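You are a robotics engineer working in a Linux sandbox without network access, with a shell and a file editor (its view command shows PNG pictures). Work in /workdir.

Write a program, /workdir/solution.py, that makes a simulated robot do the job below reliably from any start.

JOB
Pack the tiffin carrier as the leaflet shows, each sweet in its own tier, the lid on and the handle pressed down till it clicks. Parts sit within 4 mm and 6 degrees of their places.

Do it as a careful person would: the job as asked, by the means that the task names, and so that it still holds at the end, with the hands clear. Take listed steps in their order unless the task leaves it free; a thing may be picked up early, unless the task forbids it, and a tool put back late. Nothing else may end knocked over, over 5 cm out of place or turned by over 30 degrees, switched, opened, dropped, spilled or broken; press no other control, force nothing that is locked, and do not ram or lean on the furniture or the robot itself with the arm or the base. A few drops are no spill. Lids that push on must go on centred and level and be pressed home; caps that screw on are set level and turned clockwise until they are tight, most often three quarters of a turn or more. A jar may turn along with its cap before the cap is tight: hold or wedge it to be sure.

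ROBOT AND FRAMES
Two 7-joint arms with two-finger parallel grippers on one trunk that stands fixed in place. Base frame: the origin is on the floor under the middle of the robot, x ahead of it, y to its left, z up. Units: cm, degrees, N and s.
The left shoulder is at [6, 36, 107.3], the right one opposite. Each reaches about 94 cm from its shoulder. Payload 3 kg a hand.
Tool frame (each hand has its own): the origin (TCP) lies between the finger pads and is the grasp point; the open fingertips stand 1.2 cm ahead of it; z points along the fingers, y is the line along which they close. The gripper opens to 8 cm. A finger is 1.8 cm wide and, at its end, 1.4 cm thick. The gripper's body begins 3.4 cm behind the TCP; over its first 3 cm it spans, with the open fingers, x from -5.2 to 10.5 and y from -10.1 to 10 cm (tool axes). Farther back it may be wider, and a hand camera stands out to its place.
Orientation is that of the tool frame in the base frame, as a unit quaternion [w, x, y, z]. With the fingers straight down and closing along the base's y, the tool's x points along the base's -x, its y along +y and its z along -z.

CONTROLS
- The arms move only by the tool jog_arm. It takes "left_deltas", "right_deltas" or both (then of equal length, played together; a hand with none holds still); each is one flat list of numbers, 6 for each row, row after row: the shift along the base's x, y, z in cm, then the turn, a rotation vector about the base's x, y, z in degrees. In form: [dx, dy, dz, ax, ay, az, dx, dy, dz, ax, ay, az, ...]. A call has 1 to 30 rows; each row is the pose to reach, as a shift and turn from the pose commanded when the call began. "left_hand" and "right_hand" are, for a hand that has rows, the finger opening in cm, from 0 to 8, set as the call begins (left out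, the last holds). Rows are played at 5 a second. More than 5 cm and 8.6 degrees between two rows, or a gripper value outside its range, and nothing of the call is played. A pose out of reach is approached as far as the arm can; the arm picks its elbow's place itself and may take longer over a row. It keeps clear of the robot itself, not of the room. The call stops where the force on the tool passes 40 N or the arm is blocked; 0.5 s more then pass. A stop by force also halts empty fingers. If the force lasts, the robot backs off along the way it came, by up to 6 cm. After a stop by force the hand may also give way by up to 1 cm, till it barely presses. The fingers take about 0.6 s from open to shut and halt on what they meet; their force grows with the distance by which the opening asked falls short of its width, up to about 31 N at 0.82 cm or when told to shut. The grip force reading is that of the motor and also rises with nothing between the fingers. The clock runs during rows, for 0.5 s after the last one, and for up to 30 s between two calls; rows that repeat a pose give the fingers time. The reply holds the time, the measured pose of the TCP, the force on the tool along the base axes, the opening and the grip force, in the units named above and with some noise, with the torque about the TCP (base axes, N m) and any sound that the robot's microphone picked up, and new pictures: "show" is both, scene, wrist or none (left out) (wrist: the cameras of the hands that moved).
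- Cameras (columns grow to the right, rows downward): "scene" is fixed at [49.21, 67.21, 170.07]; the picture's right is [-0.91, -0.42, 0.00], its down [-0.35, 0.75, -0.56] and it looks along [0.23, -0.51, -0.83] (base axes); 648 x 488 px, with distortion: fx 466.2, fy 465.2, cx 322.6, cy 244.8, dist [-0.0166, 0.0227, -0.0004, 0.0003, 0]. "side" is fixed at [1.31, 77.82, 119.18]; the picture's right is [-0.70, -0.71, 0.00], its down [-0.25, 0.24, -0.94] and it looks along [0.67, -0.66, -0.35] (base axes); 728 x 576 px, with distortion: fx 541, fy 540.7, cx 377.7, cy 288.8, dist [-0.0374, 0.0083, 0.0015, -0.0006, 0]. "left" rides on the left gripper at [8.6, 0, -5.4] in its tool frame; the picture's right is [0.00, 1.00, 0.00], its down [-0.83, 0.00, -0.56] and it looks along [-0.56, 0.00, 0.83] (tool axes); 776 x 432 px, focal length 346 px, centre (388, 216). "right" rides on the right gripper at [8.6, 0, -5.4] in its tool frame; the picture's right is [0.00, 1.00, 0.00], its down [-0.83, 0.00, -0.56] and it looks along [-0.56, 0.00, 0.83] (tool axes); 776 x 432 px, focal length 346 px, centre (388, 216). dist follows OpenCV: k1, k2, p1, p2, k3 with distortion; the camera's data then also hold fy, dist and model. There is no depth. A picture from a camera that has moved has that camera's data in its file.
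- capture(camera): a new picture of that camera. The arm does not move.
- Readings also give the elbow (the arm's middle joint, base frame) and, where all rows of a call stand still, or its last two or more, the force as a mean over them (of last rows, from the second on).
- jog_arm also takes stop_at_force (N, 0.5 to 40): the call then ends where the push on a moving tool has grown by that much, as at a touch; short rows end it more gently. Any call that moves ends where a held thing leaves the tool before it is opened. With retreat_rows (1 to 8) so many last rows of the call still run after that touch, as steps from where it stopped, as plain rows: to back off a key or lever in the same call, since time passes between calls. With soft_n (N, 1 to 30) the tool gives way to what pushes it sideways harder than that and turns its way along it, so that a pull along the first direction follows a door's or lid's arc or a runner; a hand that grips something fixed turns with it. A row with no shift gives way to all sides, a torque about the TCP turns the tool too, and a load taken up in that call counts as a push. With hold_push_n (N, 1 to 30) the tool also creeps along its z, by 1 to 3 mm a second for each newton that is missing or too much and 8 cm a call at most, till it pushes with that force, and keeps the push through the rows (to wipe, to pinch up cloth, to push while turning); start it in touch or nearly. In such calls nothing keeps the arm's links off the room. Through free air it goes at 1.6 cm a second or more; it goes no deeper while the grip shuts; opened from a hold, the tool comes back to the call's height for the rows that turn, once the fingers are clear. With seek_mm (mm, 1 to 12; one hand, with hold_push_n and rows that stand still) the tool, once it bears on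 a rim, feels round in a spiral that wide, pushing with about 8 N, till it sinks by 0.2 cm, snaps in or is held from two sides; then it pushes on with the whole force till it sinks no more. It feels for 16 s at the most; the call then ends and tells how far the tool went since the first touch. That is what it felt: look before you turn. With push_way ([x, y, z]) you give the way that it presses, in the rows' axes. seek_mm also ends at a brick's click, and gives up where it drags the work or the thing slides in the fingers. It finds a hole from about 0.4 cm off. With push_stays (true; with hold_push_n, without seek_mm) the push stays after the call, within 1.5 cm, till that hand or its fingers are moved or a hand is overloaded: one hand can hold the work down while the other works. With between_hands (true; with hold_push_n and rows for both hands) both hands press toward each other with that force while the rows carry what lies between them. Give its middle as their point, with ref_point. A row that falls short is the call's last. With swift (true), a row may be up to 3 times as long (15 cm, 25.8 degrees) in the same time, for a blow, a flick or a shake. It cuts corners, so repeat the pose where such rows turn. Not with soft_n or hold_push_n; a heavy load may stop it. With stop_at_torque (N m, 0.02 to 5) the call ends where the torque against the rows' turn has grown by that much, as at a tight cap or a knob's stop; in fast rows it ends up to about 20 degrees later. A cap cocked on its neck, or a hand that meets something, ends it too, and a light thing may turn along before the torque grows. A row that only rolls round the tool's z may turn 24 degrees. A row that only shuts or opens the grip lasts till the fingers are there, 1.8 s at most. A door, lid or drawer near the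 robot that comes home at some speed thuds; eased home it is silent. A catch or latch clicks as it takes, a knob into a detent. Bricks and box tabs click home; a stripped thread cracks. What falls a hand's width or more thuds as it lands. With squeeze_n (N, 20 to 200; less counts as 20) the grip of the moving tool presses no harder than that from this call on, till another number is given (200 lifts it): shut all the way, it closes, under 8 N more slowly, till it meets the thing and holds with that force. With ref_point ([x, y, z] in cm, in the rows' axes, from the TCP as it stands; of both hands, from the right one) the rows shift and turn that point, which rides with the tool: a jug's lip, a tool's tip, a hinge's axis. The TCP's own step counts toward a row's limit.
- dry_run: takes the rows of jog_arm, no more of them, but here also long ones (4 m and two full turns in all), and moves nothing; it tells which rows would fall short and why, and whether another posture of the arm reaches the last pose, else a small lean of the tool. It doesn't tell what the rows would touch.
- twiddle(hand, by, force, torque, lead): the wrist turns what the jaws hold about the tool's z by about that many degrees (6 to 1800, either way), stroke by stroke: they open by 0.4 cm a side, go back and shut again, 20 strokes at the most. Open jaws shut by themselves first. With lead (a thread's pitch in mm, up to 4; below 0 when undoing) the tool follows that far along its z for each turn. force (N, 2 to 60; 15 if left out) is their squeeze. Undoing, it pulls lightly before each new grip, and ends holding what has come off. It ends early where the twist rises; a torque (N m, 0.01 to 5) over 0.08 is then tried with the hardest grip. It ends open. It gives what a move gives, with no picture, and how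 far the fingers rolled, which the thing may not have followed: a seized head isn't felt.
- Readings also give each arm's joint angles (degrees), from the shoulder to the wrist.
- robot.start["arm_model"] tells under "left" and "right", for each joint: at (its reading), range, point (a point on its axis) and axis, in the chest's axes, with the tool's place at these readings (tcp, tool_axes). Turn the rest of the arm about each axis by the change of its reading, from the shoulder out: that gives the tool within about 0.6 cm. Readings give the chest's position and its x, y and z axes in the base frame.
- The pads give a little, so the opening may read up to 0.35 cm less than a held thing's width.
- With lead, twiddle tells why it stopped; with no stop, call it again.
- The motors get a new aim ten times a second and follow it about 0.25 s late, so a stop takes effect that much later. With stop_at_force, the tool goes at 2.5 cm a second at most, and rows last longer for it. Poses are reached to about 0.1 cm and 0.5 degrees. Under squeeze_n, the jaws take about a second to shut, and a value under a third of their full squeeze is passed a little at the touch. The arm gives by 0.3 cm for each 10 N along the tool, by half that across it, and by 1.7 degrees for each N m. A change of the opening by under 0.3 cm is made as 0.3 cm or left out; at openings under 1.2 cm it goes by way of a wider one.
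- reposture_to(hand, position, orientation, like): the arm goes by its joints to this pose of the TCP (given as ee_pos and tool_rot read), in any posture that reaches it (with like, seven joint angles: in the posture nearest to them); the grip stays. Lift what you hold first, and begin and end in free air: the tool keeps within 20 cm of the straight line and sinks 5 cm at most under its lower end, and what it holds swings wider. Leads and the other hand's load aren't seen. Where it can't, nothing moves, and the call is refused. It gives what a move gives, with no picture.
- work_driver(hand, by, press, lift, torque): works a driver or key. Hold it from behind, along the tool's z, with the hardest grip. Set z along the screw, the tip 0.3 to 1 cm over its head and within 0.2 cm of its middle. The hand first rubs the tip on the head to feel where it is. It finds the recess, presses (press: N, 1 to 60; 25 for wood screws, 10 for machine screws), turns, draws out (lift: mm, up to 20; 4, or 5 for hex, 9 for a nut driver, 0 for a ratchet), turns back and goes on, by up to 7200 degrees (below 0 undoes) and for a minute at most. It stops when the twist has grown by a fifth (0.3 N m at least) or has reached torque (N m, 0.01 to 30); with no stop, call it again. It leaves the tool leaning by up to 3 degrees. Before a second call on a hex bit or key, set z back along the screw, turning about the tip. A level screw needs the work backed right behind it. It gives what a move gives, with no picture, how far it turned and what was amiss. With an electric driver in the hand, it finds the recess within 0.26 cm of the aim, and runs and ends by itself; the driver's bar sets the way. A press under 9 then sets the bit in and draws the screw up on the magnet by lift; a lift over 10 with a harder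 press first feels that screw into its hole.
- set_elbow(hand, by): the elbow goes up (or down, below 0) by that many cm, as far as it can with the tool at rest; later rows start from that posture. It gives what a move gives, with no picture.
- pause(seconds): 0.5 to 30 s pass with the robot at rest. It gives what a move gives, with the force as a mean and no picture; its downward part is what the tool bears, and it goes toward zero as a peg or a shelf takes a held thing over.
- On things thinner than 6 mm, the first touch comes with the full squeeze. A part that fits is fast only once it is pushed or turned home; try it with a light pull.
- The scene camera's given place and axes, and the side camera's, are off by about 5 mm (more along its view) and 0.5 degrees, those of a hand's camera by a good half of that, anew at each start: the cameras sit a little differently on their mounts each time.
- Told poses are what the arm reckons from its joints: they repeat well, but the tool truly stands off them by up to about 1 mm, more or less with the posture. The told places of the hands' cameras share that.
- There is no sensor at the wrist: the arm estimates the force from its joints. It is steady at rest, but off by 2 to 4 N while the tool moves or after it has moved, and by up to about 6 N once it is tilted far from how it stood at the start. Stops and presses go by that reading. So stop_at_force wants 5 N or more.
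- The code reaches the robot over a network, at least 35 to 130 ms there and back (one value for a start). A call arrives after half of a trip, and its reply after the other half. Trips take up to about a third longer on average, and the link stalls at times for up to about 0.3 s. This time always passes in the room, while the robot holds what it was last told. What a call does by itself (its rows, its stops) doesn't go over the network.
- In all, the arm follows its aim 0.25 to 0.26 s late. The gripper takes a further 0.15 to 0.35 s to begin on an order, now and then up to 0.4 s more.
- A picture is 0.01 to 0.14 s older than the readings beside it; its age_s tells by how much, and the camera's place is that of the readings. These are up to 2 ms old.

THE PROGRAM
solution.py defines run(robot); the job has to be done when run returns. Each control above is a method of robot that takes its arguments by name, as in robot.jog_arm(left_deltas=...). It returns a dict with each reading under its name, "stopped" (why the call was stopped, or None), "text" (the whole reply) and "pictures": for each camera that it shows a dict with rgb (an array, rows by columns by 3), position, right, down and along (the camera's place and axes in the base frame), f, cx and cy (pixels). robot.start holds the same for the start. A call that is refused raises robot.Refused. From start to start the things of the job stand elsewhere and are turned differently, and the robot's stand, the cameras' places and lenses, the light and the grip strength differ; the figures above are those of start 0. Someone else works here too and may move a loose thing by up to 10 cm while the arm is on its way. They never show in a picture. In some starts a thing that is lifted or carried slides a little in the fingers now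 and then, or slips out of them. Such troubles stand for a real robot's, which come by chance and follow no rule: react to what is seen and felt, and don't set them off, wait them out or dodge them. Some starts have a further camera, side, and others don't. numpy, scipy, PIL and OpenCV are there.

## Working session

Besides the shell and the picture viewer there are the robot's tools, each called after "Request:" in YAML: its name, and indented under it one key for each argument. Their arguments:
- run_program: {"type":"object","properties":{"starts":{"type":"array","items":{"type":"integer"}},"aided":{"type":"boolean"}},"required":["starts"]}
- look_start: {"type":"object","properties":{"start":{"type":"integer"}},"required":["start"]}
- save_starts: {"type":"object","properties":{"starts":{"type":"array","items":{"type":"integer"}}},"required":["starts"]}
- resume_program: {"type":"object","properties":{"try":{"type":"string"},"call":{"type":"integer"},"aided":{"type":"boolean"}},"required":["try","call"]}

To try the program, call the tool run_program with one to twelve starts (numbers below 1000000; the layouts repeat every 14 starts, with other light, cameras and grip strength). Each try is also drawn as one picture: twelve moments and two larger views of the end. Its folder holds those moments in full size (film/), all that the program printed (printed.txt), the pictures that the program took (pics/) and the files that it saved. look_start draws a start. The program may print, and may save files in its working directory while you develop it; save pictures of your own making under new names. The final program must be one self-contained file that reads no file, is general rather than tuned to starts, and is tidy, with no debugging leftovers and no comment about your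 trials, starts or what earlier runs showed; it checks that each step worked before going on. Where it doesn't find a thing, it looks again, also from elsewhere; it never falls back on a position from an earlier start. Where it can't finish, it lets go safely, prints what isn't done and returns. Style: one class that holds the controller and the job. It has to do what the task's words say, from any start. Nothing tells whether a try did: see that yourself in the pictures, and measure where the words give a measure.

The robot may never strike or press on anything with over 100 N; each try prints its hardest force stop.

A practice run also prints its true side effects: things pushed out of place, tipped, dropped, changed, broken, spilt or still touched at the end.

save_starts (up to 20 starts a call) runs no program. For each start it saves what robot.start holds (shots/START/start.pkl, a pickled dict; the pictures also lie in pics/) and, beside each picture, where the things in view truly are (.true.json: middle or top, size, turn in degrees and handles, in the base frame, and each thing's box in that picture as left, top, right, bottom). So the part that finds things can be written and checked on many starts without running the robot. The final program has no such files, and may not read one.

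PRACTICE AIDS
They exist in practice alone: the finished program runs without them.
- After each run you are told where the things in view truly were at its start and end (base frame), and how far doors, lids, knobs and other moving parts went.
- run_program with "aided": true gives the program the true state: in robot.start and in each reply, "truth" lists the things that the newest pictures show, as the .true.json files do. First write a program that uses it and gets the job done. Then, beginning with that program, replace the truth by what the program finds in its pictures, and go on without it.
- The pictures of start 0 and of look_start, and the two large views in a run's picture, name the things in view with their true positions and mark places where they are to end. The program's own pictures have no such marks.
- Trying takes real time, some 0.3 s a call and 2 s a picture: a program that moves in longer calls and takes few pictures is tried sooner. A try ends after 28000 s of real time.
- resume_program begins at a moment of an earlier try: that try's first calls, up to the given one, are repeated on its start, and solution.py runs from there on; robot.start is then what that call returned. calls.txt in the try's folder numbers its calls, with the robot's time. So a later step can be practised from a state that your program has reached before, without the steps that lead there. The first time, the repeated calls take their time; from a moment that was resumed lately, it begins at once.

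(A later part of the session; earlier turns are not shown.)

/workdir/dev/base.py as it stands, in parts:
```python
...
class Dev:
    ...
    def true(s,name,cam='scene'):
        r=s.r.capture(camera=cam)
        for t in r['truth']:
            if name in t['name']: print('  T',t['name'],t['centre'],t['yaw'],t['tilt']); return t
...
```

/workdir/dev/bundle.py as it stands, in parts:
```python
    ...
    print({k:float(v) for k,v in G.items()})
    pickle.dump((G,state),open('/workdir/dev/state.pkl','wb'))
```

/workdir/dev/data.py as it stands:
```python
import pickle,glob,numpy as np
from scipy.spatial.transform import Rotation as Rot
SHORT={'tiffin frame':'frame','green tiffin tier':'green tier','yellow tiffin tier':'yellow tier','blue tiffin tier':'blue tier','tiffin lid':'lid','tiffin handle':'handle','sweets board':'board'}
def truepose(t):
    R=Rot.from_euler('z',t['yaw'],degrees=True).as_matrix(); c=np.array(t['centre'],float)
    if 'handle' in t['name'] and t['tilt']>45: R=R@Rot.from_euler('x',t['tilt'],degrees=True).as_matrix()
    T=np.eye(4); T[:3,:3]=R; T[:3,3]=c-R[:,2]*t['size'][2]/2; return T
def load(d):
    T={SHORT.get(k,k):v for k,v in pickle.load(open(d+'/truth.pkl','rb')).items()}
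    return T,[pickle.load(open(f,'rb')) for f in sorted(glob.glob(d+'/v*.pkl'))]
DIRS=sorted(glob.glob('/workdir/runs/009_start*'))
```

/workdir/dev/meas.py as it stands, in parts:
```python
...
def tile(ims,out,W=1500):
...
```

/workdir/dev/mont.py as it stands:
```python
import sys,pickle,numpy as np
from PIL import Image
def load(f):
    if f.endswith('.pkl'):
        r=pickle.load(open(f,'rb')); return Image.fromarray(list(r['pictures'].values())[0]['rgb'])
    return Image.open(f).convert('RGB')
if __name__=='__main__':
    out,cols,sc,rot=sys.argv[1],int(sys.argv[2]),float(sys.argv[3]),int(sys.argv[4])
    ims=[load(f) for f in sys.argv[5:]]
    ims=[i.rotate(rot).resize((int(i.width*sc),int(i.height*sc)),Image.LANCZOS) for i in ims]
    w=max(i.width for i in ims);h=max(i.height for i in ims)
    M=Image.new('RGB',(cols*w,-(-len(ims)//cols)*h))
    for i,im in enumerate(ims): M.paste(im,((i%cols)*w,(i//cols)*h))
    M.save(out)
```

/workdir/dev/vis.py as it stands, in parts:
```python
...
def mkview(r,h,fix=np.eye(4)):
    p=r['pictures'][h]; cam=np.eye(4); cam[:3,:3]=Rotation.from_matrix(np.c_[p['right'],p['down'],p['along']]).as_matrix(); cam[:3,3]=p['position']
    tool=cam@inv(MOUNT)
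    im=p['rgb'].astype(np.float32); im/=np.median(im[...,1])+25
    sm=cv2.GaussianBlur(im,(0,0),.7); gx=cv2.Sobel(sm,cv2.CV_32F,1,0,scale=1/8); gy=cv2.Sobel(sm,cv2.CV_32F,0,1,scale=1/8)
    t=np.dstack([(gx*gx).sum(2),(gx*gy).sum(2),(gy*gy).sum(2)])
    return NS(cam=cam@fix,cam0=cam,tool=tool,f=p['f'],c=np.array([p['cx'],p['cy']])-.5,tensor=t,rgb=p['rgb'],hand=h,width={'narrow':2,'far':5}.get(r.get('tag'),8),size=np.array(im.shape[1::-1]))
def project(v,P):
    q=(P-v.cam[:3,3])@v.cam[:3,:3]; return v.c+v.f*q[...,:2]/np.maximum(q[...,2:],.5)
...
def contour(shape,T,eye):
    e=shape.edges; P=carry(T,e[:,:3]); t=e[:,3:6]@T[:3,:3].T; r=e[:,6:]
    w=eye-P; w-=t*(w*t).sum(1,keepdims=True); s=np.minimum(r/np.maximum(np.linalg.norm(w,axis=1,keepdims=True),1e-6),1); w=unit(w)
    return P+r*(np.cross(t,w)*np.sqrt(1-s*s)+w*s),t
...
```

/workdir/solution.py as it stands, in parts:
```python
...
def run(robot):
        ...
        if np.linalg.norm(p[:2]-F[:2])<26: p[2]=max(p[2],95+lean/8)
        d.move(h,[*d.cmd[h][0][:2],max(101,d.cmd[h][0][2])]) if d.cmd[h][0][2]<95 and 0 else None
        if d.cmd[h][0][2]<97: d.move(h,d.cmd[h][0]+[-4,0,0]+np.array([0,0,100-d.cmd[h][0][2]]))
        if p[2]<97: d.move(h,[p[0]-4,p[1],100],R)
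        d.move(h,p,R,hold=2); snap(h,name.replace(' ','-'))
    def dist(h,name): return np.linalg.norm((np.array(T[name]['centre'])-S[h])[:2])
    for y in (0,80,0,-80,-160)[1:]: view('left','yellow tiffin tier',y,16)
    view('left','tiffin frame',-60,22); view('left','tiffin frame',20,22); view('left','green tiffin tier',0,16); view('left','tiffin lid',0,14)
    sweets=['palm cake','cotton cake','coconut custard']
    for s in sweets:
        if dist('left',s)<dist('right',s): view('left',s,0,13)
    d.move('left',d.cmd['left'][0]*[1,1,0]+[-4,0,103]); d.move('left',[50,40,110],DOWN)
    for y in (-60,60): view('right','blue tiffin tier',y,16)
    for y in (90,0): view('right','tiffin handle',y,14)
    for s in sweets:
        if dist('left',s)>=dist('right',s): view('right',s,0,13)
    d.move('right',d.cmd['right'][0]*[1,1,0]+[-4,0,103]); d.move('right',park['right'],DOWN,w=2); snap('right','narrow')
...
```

View /workdir/start0/pics/000_scene.png

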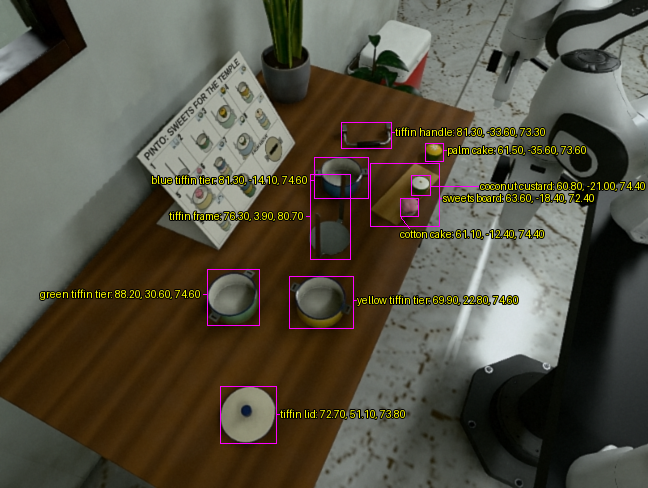

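```bash
cd /workdir; ls runs/009_start14; python3 dev/mont.py /tmp/m.png 2 1 0 runs/009_start14/v01* runs/009_start14/v02* runs/009_start14/v03* runs/009_start14/v04* runs/009_start17/v01* runs/009_start17/v02*; python3 - <<'E'
import sys; sys.path.insert(0,'dev')
import pickle,json,glob,numpy as np
for i in range(14):
    fs=glob.glob(f'shots/{i}/pics/*.true.json'); T={}
    for f in fs:
        j=json.load(open(f))
        L=j if isinstance(j,list) else j.get('things',j)
        for t in L: T[t['name']]=t
    print(i,' | '.join('%s %.0f,%.0f%s y%.0f'%(''.join(w[:3] for w in n.split() if w!='tiffin'),*t['centre'][:2],(' t%.0f'%t['tilt'] if t['tilt']>3 and 'handle' not in n else ''),t['yaw']) for n,t in sorted(T.items()) if not any(k in n for k in('plant','table'))))
E
```

```text
calls.txt
film
film.png
pics
printed.txt
solution.py
truth.pkl
v01_left_survey.pkl
v02_right_survey.pkl
v03_left_survey2.pkl
v04_right_survey2.pkl
v05_left_yellow-tiffin-tier.pkl
v06_left_yellow-tiffin-tier.pkl
v07_left_yellow-tiffin-tier.pkl
v08_left_yellow-tiffin-tier.pkl
v09_left_tiffin-frame.pkl
v10_left_tiffin-frame.pkl
v11_left_green-tiffin-tier.pkl
v12_left_tiffin-lid.pkl
v13_right_blue-tiffin-tier.pkl
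v14_right_blue-tiffin-tier.pkl
v15_right_tiffin-handle.pkl
v16_right_tiffin-handle.pkl
v17_right_palm-cake.pkl
v18_right_cotton-cake.pkl
v19_right_coconut-custard.pkl
v20_right_narrow.pkl
v21_right_far.pkl
0 blutie 81,-14 y-152 | coccus 61,-21 y173 | cotcak 61,-12 y113 | gretie 88,31 y-96 | palcak 62,-36 y131 | sweboa 64,-18 y-104 | fra 76,4 y-92 | han 81,-34 y-150 | lid 73,51 y-52 | yeltie 70,23 y-180
1 blutie 85,-3 y-86 | coccus 66,26 y72 | cotcak 62,-14 y171 | gretie 84,28 y-108 | palcak 63,-25 t14 y52 | sweboa 62,-13 y-84 | fra 72,10 y84 | han 78,-21 y161 | lid 82,49 y146 | yeltie 65,42 y-78
2 blutie 84,6 y-31 | coccus 59,-2 y-68 | cotcak 65,21 y-179 | gretie 81,59 y71 | palcak 71,-18 y16 | sweboa 66,10 y-76 | fra 82,25 y26 | han 90,-15 y140 | lid 64,63 y-72 | yeltie 71,41 y168
3 blutie 82,-8 y-23 | coccus 59,19 y89 | cotcak 67,17 y-112 | gretie 85,33 y-174 | palcak 66,-19 t14 y74 | sweboa 65,-7 y-85 | fra 81,12 y-84 | han 80,-23 y170 | lid 86,56 y140 | yeltie 66,32 y-24
4 blutie 87,-7 y105 | coccus 75,-23 y96 | cotcak 60,-10 y47 | gretie 88,39 y74 | palcak 75,-32 y152 | sweboa 62,-3 y-91 | fra 83,15 y151 | han 72,-4 y87 | lid 71,52 y-179 | yeltie 66,34 y4
5 blutie 79,-13 y-88 | coccus 61,-23 t15 y69 | cotcak 58,-12 y-47 | gretie 83,34 y5 | palcak 68,7 y141 | sweboa 64,-10 y-90 | fra 82,13 y107 | han 80,-30 y-148 | lid 91,51 y180 | yeltie 64,23 y-36
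6 blutie 80,-13 y-164 | coccus 66,4 y-127 | cotcak 63,13 y58 | gretie 86,30 y10 | palcak 66,-15 y54 | sweboa 65,-16 y-90 | fra 83,10 y100 | han 82,-34 y8 | lid 74,49 y-48 | yeltie 63,29 y-121
7 blutie 87,-2 y-89 | coccus 65,-10 y-42 | cotcak 72,13 y92 | gretie 85,37 y20 | palcak 63,5 y-22 | sweboa 69,-12 y-79 | fra 83,19 y-110 | han 90,-21 y1 | lid 70,56 y119 | yeltie 66,29 y-68
8 blutie 82,-2 y-91 | coccus 72,-25 y-157 | cotcak 59,3 t15 y-121 | gretie 80,40 y156 | palcak 60,19 y69 | sweboa 64,-5 y-90 | fra 83,17 y146 | han 85,-22 y-116 | lid 80,57 y-109 | yeltie 62,36 y101
9 blutie 83,-7 y-175 | coccus 58,-6 y-110 | cotcak 84,28 y39 | gretie 83,49 y53 | palcak 64,4 y-104 | sweboa 64,-10 y-90 | fra 81,12 y-20 | han 78,-24 y-138 | lid 65,45 y-29 | yeltie 64,18 y101
10 blutie 86,-9 y135 | coccus 76,-26 y-65 | cotcak 81,19 y-113 | gretie 86,33 y-133 | palcak 67,-24 y-167 | sweboa 64,-15 y-87 | fra 66,8 y-154 | han 91,-29 y-147 | lid 66,52 y-4 | yeltie 64,31 y106
11 blutie 79,-9 y177 | coccus 77,2 y81 | cotcak 64,19 y-6 | gretie 90,24 y-93 | palcak 61,3 t13 y-87 | sweboa 64,-10 y-90 | fra 76,16 y-82 | han 77,-28 y116 | lid 78,53 y-75 | yeltie 68,34 y13
12 blutie 88,-8 y-24 | coccus 70,-17 t20 y-49 | cotcak 78,13 y-46 | gretie 92,30 y-87 | palcak 69,-34 y-34 | sweboa 65,-15 y-90 | fra 65,28 y-30 | han 84,-26 y-22 | lid 77,52 y-150 | yeltie 63,6 y-85
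13 blutie 78,-11 y-108 | coccus 62,12 y-7 | cotcak 64,1 y74 | gretie 83,32 y-144 | palcak 58,-25 t13 y174 | sweboa 64,-15 y-90 | fra 79,12 y47 | han 91,-31 y140 | lid 84,55 y-96 | yeltie 64,33 y-112
```

View /tmp/m.png

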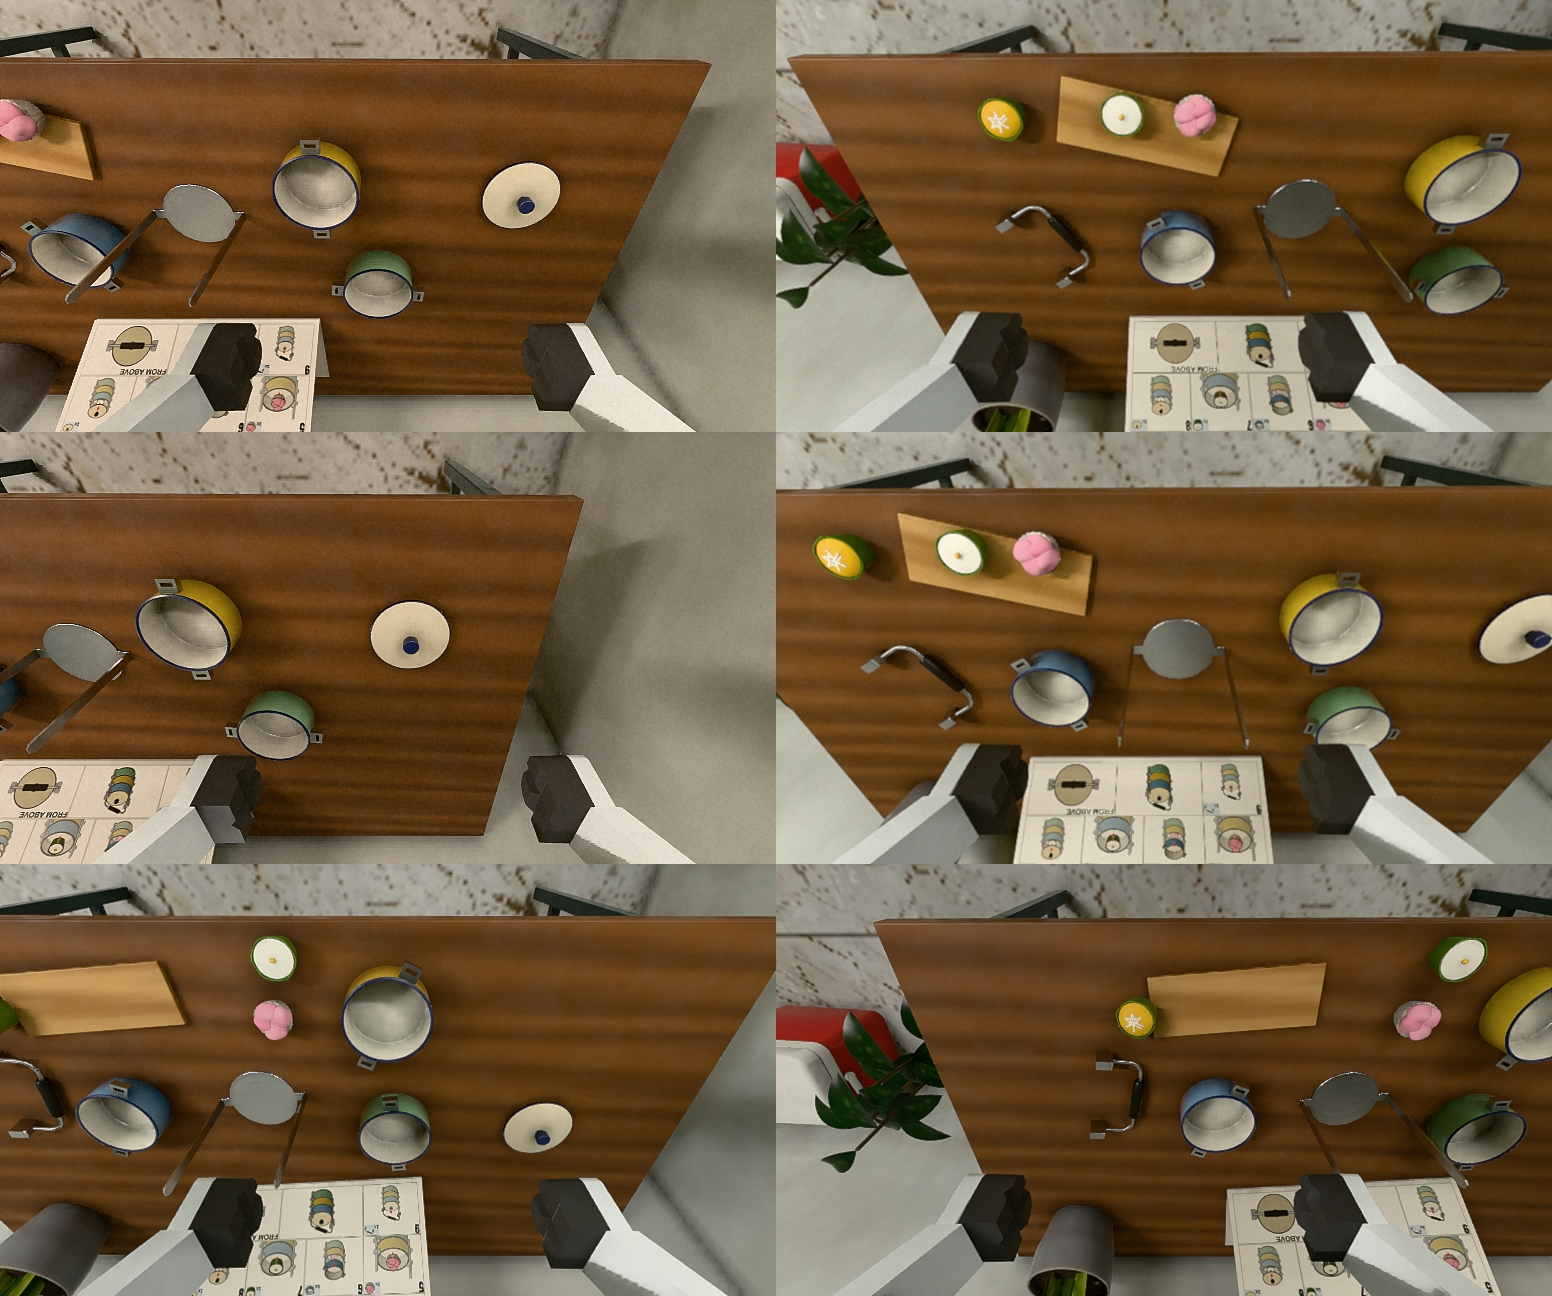

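```bash
cd /workdir; python3 - <<'E'
import sys; sys.path.insert(0,'dev')
from data import *; from vis import *; from meas import *
import json
for i in (0,2,5,12):
    T={}
    for f in glob.glob(f'shots/{i}/pics/*.true.json'):
        j=json.load(open(f)); 
        for t in (j if isinstance(j,list) else j.get('things',j)): T[t['name']]=t
    for n,t in T.items():
        if i==0 or not any(k in n for k in('tiffin','cake','cust','board')): print(i,n,t['centre'],t['size'],t['yaw'],t['tilt'])
G,state=pickle.load(open('dev/state.pkl','rb')); print({k:float(v) for k,v in G.items()})
ims=[]
for d in (DIRS[0],DIRS[3],DIRS[5]):
    T,V=load(d)
    for r in V:
        n=r['tag'].replace('-',' ')
        if n in('palm cake','cotton cake','coconut custard'):
            v=mkview(r,r['hand'],state[d][0][r['hand']]); u=project(v,np.array(T[n]['centre'])).astype(int)
            ims.append(cv2.resize(v.rgb[max(u[1]-62,0):u[1]+62,u[0]-62:u[0]+62],None,fx=4,fy=4,interpolation=cv2.INTER_CUBIC))
tile(ims,'/tmp/m.png',1510)
E
cat runs/005_start0/solution.py | sed -n '/^def run/,$p'
```

```text
0 tiffin frame [76.3, 3.9, 80.7] [13.5, 10.4, 17.5] -92.0 0
0 green tiffin tier [88.2, 30.6, 74.6] [14.5, 11.1, 5.2] -96.0 0
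0 palm cake [61.5, -35.6, 73.6] [5.0, 5.0, 3.3] 131.0 0
0 yellow tiffin tier [69.9, 22.8, 74.6] [14.5, 11.1, 5.2] -180.0 0
0 cotton cake [61.1, -12.4, 74.4] [5.0, 5.0, 3.3] 113.0 0
0 blue tiffin tier [81.3, -14.1, 74.6] [14.5, 11.1, 5.2] -152.0 0
0 coconut custard [60.8, -21.0, 74.4] [5.0, 5.0, 3.3] 173.0 0
0 tiffin lid [72.7, 51.1, 73.8] [11.0, 11.0, 3.6] -52.0 0
0 tiffin handle [81.3, -33.6, 73.3] [14.5, 3.0, 7.5] -150.0 98
0 sweets board [63.6, -18.4, 72.4] [22.0, 8.4, 0.8] -104.0 0
{'rimR': 5.381, 'rimZ': 4.992, 'rimr': 0.172, 'wall': 5.498, 'footZ': 0.553, 'lugX': 7.286, 'lugY': 1.116, 'lugZ': 4.667, 'lugB': 3.55, 's0': 6.372, 's1': 6.832, 'sy': 0.682, 'discR': 5.195, 'discZ': 0.264, 'u0': 6.447, 'u1': 6.745, 'uy': 0.601, 'uz': 16.9, 'ty': 0.724, 'lidR': 5.416, 'lidZ': 0.847, 'lidr': 0.003, 'kR': 1.062, 'kZ': 3.564, 'k0': 2.0, 'cupR': 2.376, 'cupZ': 2.616, 'cupr': 0.1, 'cupB': 2.074, 'gZ': 6.595, 'gr': 0.826, 'gx': 3.5, 'rr': 0.216, 'sx0': 5.943, 'sx1': 7.264, 'sY': 1.438, 'sZ': 2.301, 'lx': 6.604, 'bend': 1.971}
def run(robot):
    d=Dev(robot)
    Y=lambda a: rv([0,0,a])@DOWN
    # tier with a radial error
    F=np.array([62.9,17.9]); u=np.array([.766,.643]); v=np.array([-.643,.766])
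    d.move('left',[64,31.35,96],Y(-1),w=2.5); d.move('left',[64,31.35,76]); d.move('left',[64,31.35,76],w=0,hold=4)
    d.move('left',[64,31.35,95]); g=F-5.35*v+.25*u
    d.move('left',[*g,95],Y(40)); d.move('left',[*g,91],hold=2); d.snap('left','hover')
    for z in (89.5,88,84,79,75.5):
        r=d.move('left',[*g,z],stop_at_force=6,hold=2)
        if z in (88,79): d.true('frame')
        if r['stopped']: break
    d.snap('left','seated'); d.snap('side','seated2')
    d.move('left',d.pose('left')[0],w=2,hold=3); d.move('left',[*g,100]); d.true('frame'); d.true('yellow')
    # handle
    hx=np.array([-.866,-.5,0]); dd=np.array([.495,-.857,.139]); c=np.array([81.3,-33.6,73.3])
    R=fr([.5,-.866,0],[0,0,-1]); p=c+6.6*hx+2.5*dd; p[2]=74.2
    d.move('right',[70,-35,92],Y(20),w=4); d.move('right',p+[0,0,10],R); d.move('right',p); d.snap('right','hpre')
    d.move('right',p,w=0,hold=4); d.move('right',p+[0,0,20]); d.true('handle','right')
    H=fr(hx,-dd); o=c+3.75*dd
    Hl=R.T@H; ol=R.T@(o-p)
    H2=fr([-1,0,0],[0,.66,.75]); o2=np.array([62,-4,98.])
    R2=H2@Hl.T; p2=o2-R2@ol
    d.move('right',p2+[0,-10,0],R2); d.move('right',p2); d.true('handle')
    G=o2+6.6*H2[:,2]; RL=fr([-1,0,0],-H2[:,2])
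    d.move('left',[62,22,112],DOWN,w=5); d.move('left',G+9*H2[:,2],RL,hold=2); d.snap('left','ho1')
    d.move('left',G,hold=2,step=2); d.snap('left','ho2'); d.snap('side','ho3')
    d.move('left',G,w=0,hold=5); d.move('right',p2,w=4,hold=4); d.move('right',p2-12*R2[:,2]); d.move('right',[55,-35,105],Y(20))
    d.move('left',[*F,103],Y(40),hold=2); d.snap('left','hin'); d.true('handle')
    d.move('left',[*F,97],hold=2); d.snap('left','hin2')
    r=d.move('left',[*F,92],stop_at_force=6); print(r['text'][:150])
    z=d.pose('left')[0][2]
    for k in range(1,9):
        r=d.move('left',[*F,z-.2*k],hold=2,show='none')
        s=[l for l in r['text'].split('\n') if 'click' in l or 'sound' in l]
        if s or r['stopped']: print(s); break
    d.true('handle'); d.snap('side','done')
```

View /tmp/m.png

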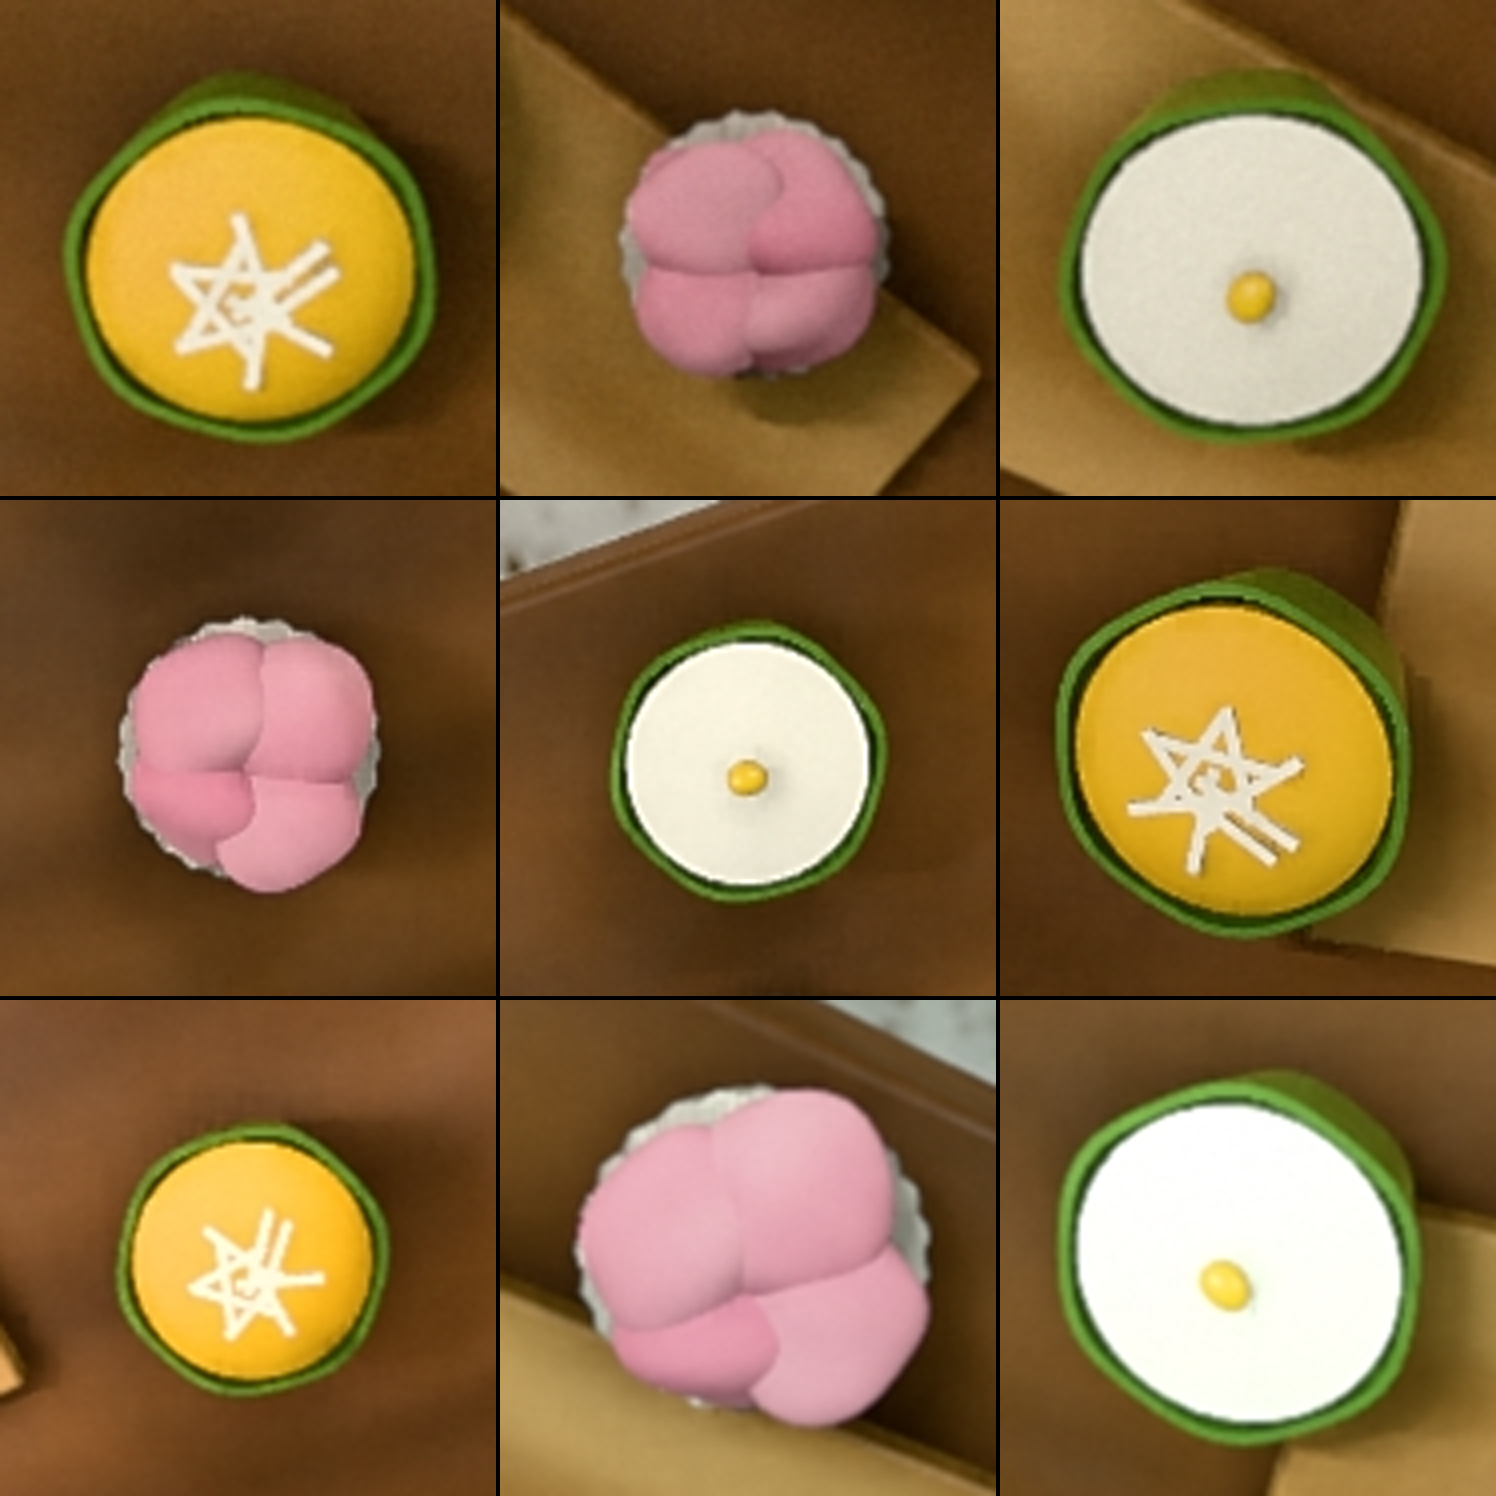

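```bash
cd /workdir; ls runs/002_start0/*.pkl runs/003_start0/*.pkl runs/004_start0/*.pkl runs/006_start0/*.pkl runs/007_start0/*.pkl runs/008_start0/*.pkl| xargs -n1 basename | tr '\n' ' '; python3 - <<'E'
import sys; sys.path.insert(0,'dev')
from data import *; from vis import *; from meas import *
ims=[]
for f in sorted(glob.glob('runs/00[23]_start0/*.pkl')):
    r=pickle.load(open(f,'rb'))
    h=list(r['pictures'])[0]
    if h not in('left','right'): continue
    v=mkview(r,h)
    for c in ([61.1,-12.4,74.4],[60.8,-21,74.4],[61.5,-35.6,73.6]):
        c=np.array(c); d=(c-v.cam[:3,3])@v.cam[:3,2]; u=project(v,c).astype(int); s=int(346*3.3/max(d,1))
        if 3<d<26 and (u>s).all() and (u<v.size-s).all(): ims.append(cv2.resize(v.rgb[u[1]-s:u[1]+s,u[0]-s:u[0]+s],(370,370),interpolation=cv2.INTER_CUBIC))
tile(ims,'/tmp/m.png',1510)
E
```

```text
frame1.pkl handle1.pkl handle2.pkl handle3.pkl leaf1.pkl leaf2.pkl leaf3.pkl lid1.pkl sweet1.pkl sweet2.pkl tier0.pkl tier1.pkl tier2.pkl grip1.pkl grip1b.pkl grip2.pkl grip3.pkl handle4.pkl lid2.pkl lug1.pkl lug2.pkl lug3.pkl sock1.pkl tip1.pkl tip2.pkl tip3.pkl fpre.pkl grip.pkl lift.pkl pre.pkl sw.pkl sw2.pkl under.pkl done.pkl ls: cannot access 'runs/007_start0/*.pkl': No such file or directory
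ls: cannot access 'runs/008_start0/*.pkl': No such file or directory
```

View /tmp/m.png

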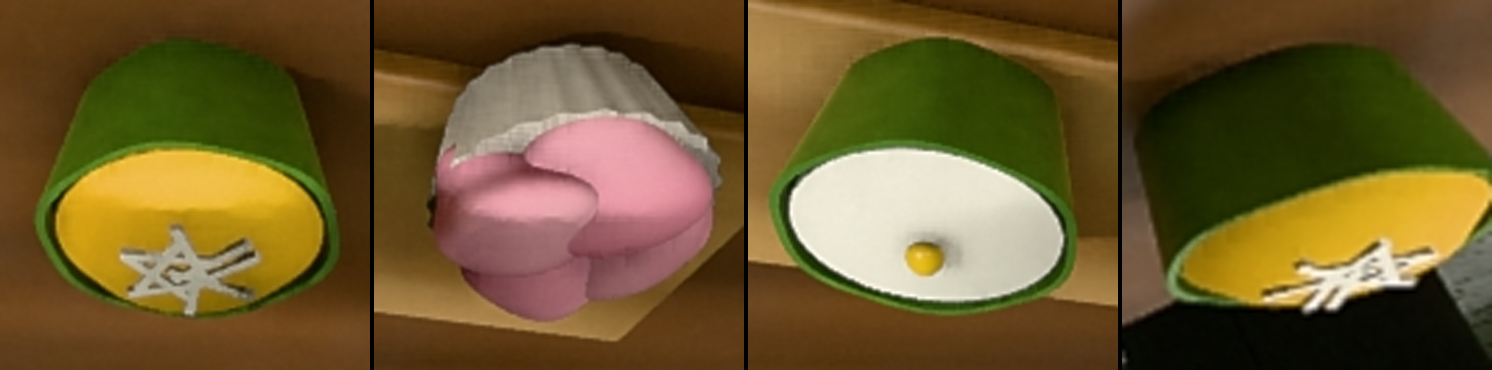

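```bash
mkdir -p /workdir/dev/src; cd /workdir/dev; cat > src/1_geometry.py <<'E'
"""Packs the tiffin carrier: three tiers with a sweet in each, then the lid and the handle.

Lengths are in cm and angles in degrees. A pose is a 4x4 matrix. A part's own frame has its
origin under its middle, z up and x along its lugs or its grip.
"""
from types import SimpleNamespace as Record

import cv2
import numpy as np
from numpy.linalg import inv, norm
from scipy.spatial.transform import Rotation

# ------------------------------------------------------------------------------ geometry


def pose(shift=(0, 0, 0), turn=(0, 0, 0)):
    """The pose that turns by a rotation vector and then shifts."""
    matrix = np.eye(4)
    matrix[:3, :3] = Rotation.from_rotvec(np.array(turn, float), degrees=True).as_matrix()
    matrix[:3, 3] = shift
    return matrix


def raised(height):
    return pose((0, 0, height))


def turned(yaw):
    return pose(turn=(0, 0, yaw))


def turn_of(matrix):
    return Rotation.from_matrix(matrix[:3, :3]).as_rotvec(degrees=True)


def tilt_of(matrix):
    return np.degrees(np.arccos(np.clip(matrix[2, 2], -1, 1)))


def heading(vector):
    return np.degrees(np.arctan2(vector[1], vector[0]))


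def unit(vectors):
    return vectors / np.maximum(norm(vectors, axis=-1, keepdims=True), 1e-9)


def carry(matrix, points):
    return np.asarray(points, float) @ matrix[:3, :3].T + matrix[:3, 3]


def circle(radius, z, count):
    angles = np.arange(count) * 2 * np.pi / count
    return np.c_[radius * np.cos(angles), radius * np.sin(angles), np.full(count, z)]


def mirrored(rows):
    """The rows and their twins half a turn about z (columns: point, direction, radius)."""
    rows = np.array(rows, float)
    return np.r_[rows, rows * [-1, -1, 1, -1, -1, 1, 1][:rows.shape[1]]]


def twin_boxes(centre, half):
    return [(twin, np.array(half)) for twin in mirrored([centre])]


# ------------------------------------------------------------------------------ the parts
# An edge row is a point, a direction and a radius: 0 for a sharp edge, else one of the two
# outlines of a round bar.


def edges(corners, count, radius=0.0, closed=False):
    """Edge rows along a line of corners, count of them on each stretch."""
    corners = np.array(corners, float)
    ends = np.roll(corners, -1, 0) if closed else corners[1:]
    steps = (np.arange(count)[:, None] + 0.5) / count
    rows = np.vstack([np.c_[a + steps * (b - a), np.tile([*unit(b - a), radius], (count, 1))]
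                      for a, b in zip(corners, ends)])
    return np.r_[rows, rows * [1, 1, 1, -1, -1, -1, 1]] if radius else rows


def ring(radius, z, count, bar=0.0):
    return edges(circle(radius / np.cos(np.pi / count), z, count), 1, bar, closed=True)


def rectangle(x0, x1, y, z, count):
    return edges([(x0, -y, z), (x1, -y, z), (x1, y, z), (x0, y, z)], count, closed=True)


def post(x0, x1, y, z0, z1, count):
    return np.vstack([edges([(x, s * y, z0), (x, s * y, z1)], count)
                      for x in (x0, x1) for s in (1, -1)])
E
cat > fitpink.py <<'E'
import sys; sys.path.insert(0,'/workdir/dev')
from data import *; import vis; from vis import *; from meas import tile
from scipy.optimize import least_squares
G,state=pickle.load(open('/workdir/dev/state.pkl','rb'))
obs=[]
for d in DIRS:
    T,V=load(d); t=T['cotton cake']
    if t['tilt']>2: continue
    U=truepose(t)
    for r in V[:-2]:
        v=mkview(r,r['hand'],state[d][0][r['hand']]); c=carry(U,[0,0,2.5]); z=(c-v.cam[:3,3])@v.cam[:3,2]
        u=project(v,c); s=346*3.5/max(z,1)
        if not(5<z<36 and (u>s).all() and (u<v.size-s).all()) or u[1]+s>300: continue
        lg=np.log(cv2.GaussianBlur(v.rgb.astype(np.float32),(0,0),.7)+12); a=lg[...,0]-lg[...,1]; b=lg[...,1]-lg[...,2]
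        m=((a>.2)&(a-b>.22)).astype(np.uint8)
        cs=[k[:,0] for k in cv2.findContours(m,cv2.RETR_EXTERNAL,cv2.CHAIN_APPROX_NONE)[0] if cv2.pointPolygonTest(k,tuple(map(float,u)),False)>0]
        if cs and np.abs(cs[0]-u).max()<s: obs.append((v,U,cs[0].astype(float),u,z))
print(len(obs))
def model(x,H,n=48):
    a=np.arange(n)*2*np.pi/n; r=x[0]+sum(x[3+2*i]*np.cos(k*a)+x[4+2*i]*np.sin(k*a) for i,k in enumerate(H))
    P=np.c_[r*np.cos(a),r*np.sin(a),np.full(n,x[1])]; t=unit(np.roll(P,-1,0)-np.roll(P,1,0))
    return NS(edges=np.c_[P,t,np.full(n,x[2])])
def res(x,H):
    S=model(x,H); out=[]
    for v,U,c,u,z in obs:
        p=project(v,contour(S,U,v.cam[:3,3])[0])-u; q=c-u
        out.append((np.interp(np.arctan2(p[:,1],p[:,0]),np.arctan2(q[:,1],q[:,0]),np.hypot(*q.T)+.5,period=2*np.pi)-np.hypot(*p.T))*z/346)
    return np.concatenate(out)
for H in([],[4],[1,4],[1,2,3,4,5]):
    r=least_squares(res,[1.7,2.5,.5]+[0]*2*len(H),args=(H,),loss='soft_l1',f_scale=.1); print(H,np.round(r.x,3),r.fun.std())
E
OMP_NUM_THREADS=1 python3 fitpink.py
```

```text
36
[] [1.711 2.341 0.651] 0.2018484803033776
[4] [ 1.624  2.383  0.713 -0.163  0.018] 0.16696317632411864
[1, 4] [ 1.632  2.384  0.707 -0.025 -0.009 -0.158  0.02 ] 0.16521055900707343
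[1, 2, 3, 4, 5] [ 1.587  2.374  0.743 -0.026 -0.006 -0.043 -0.043  0.112 -0.037 -0.166
  0.032  0.022  0.025] 0.13555533693275063
```

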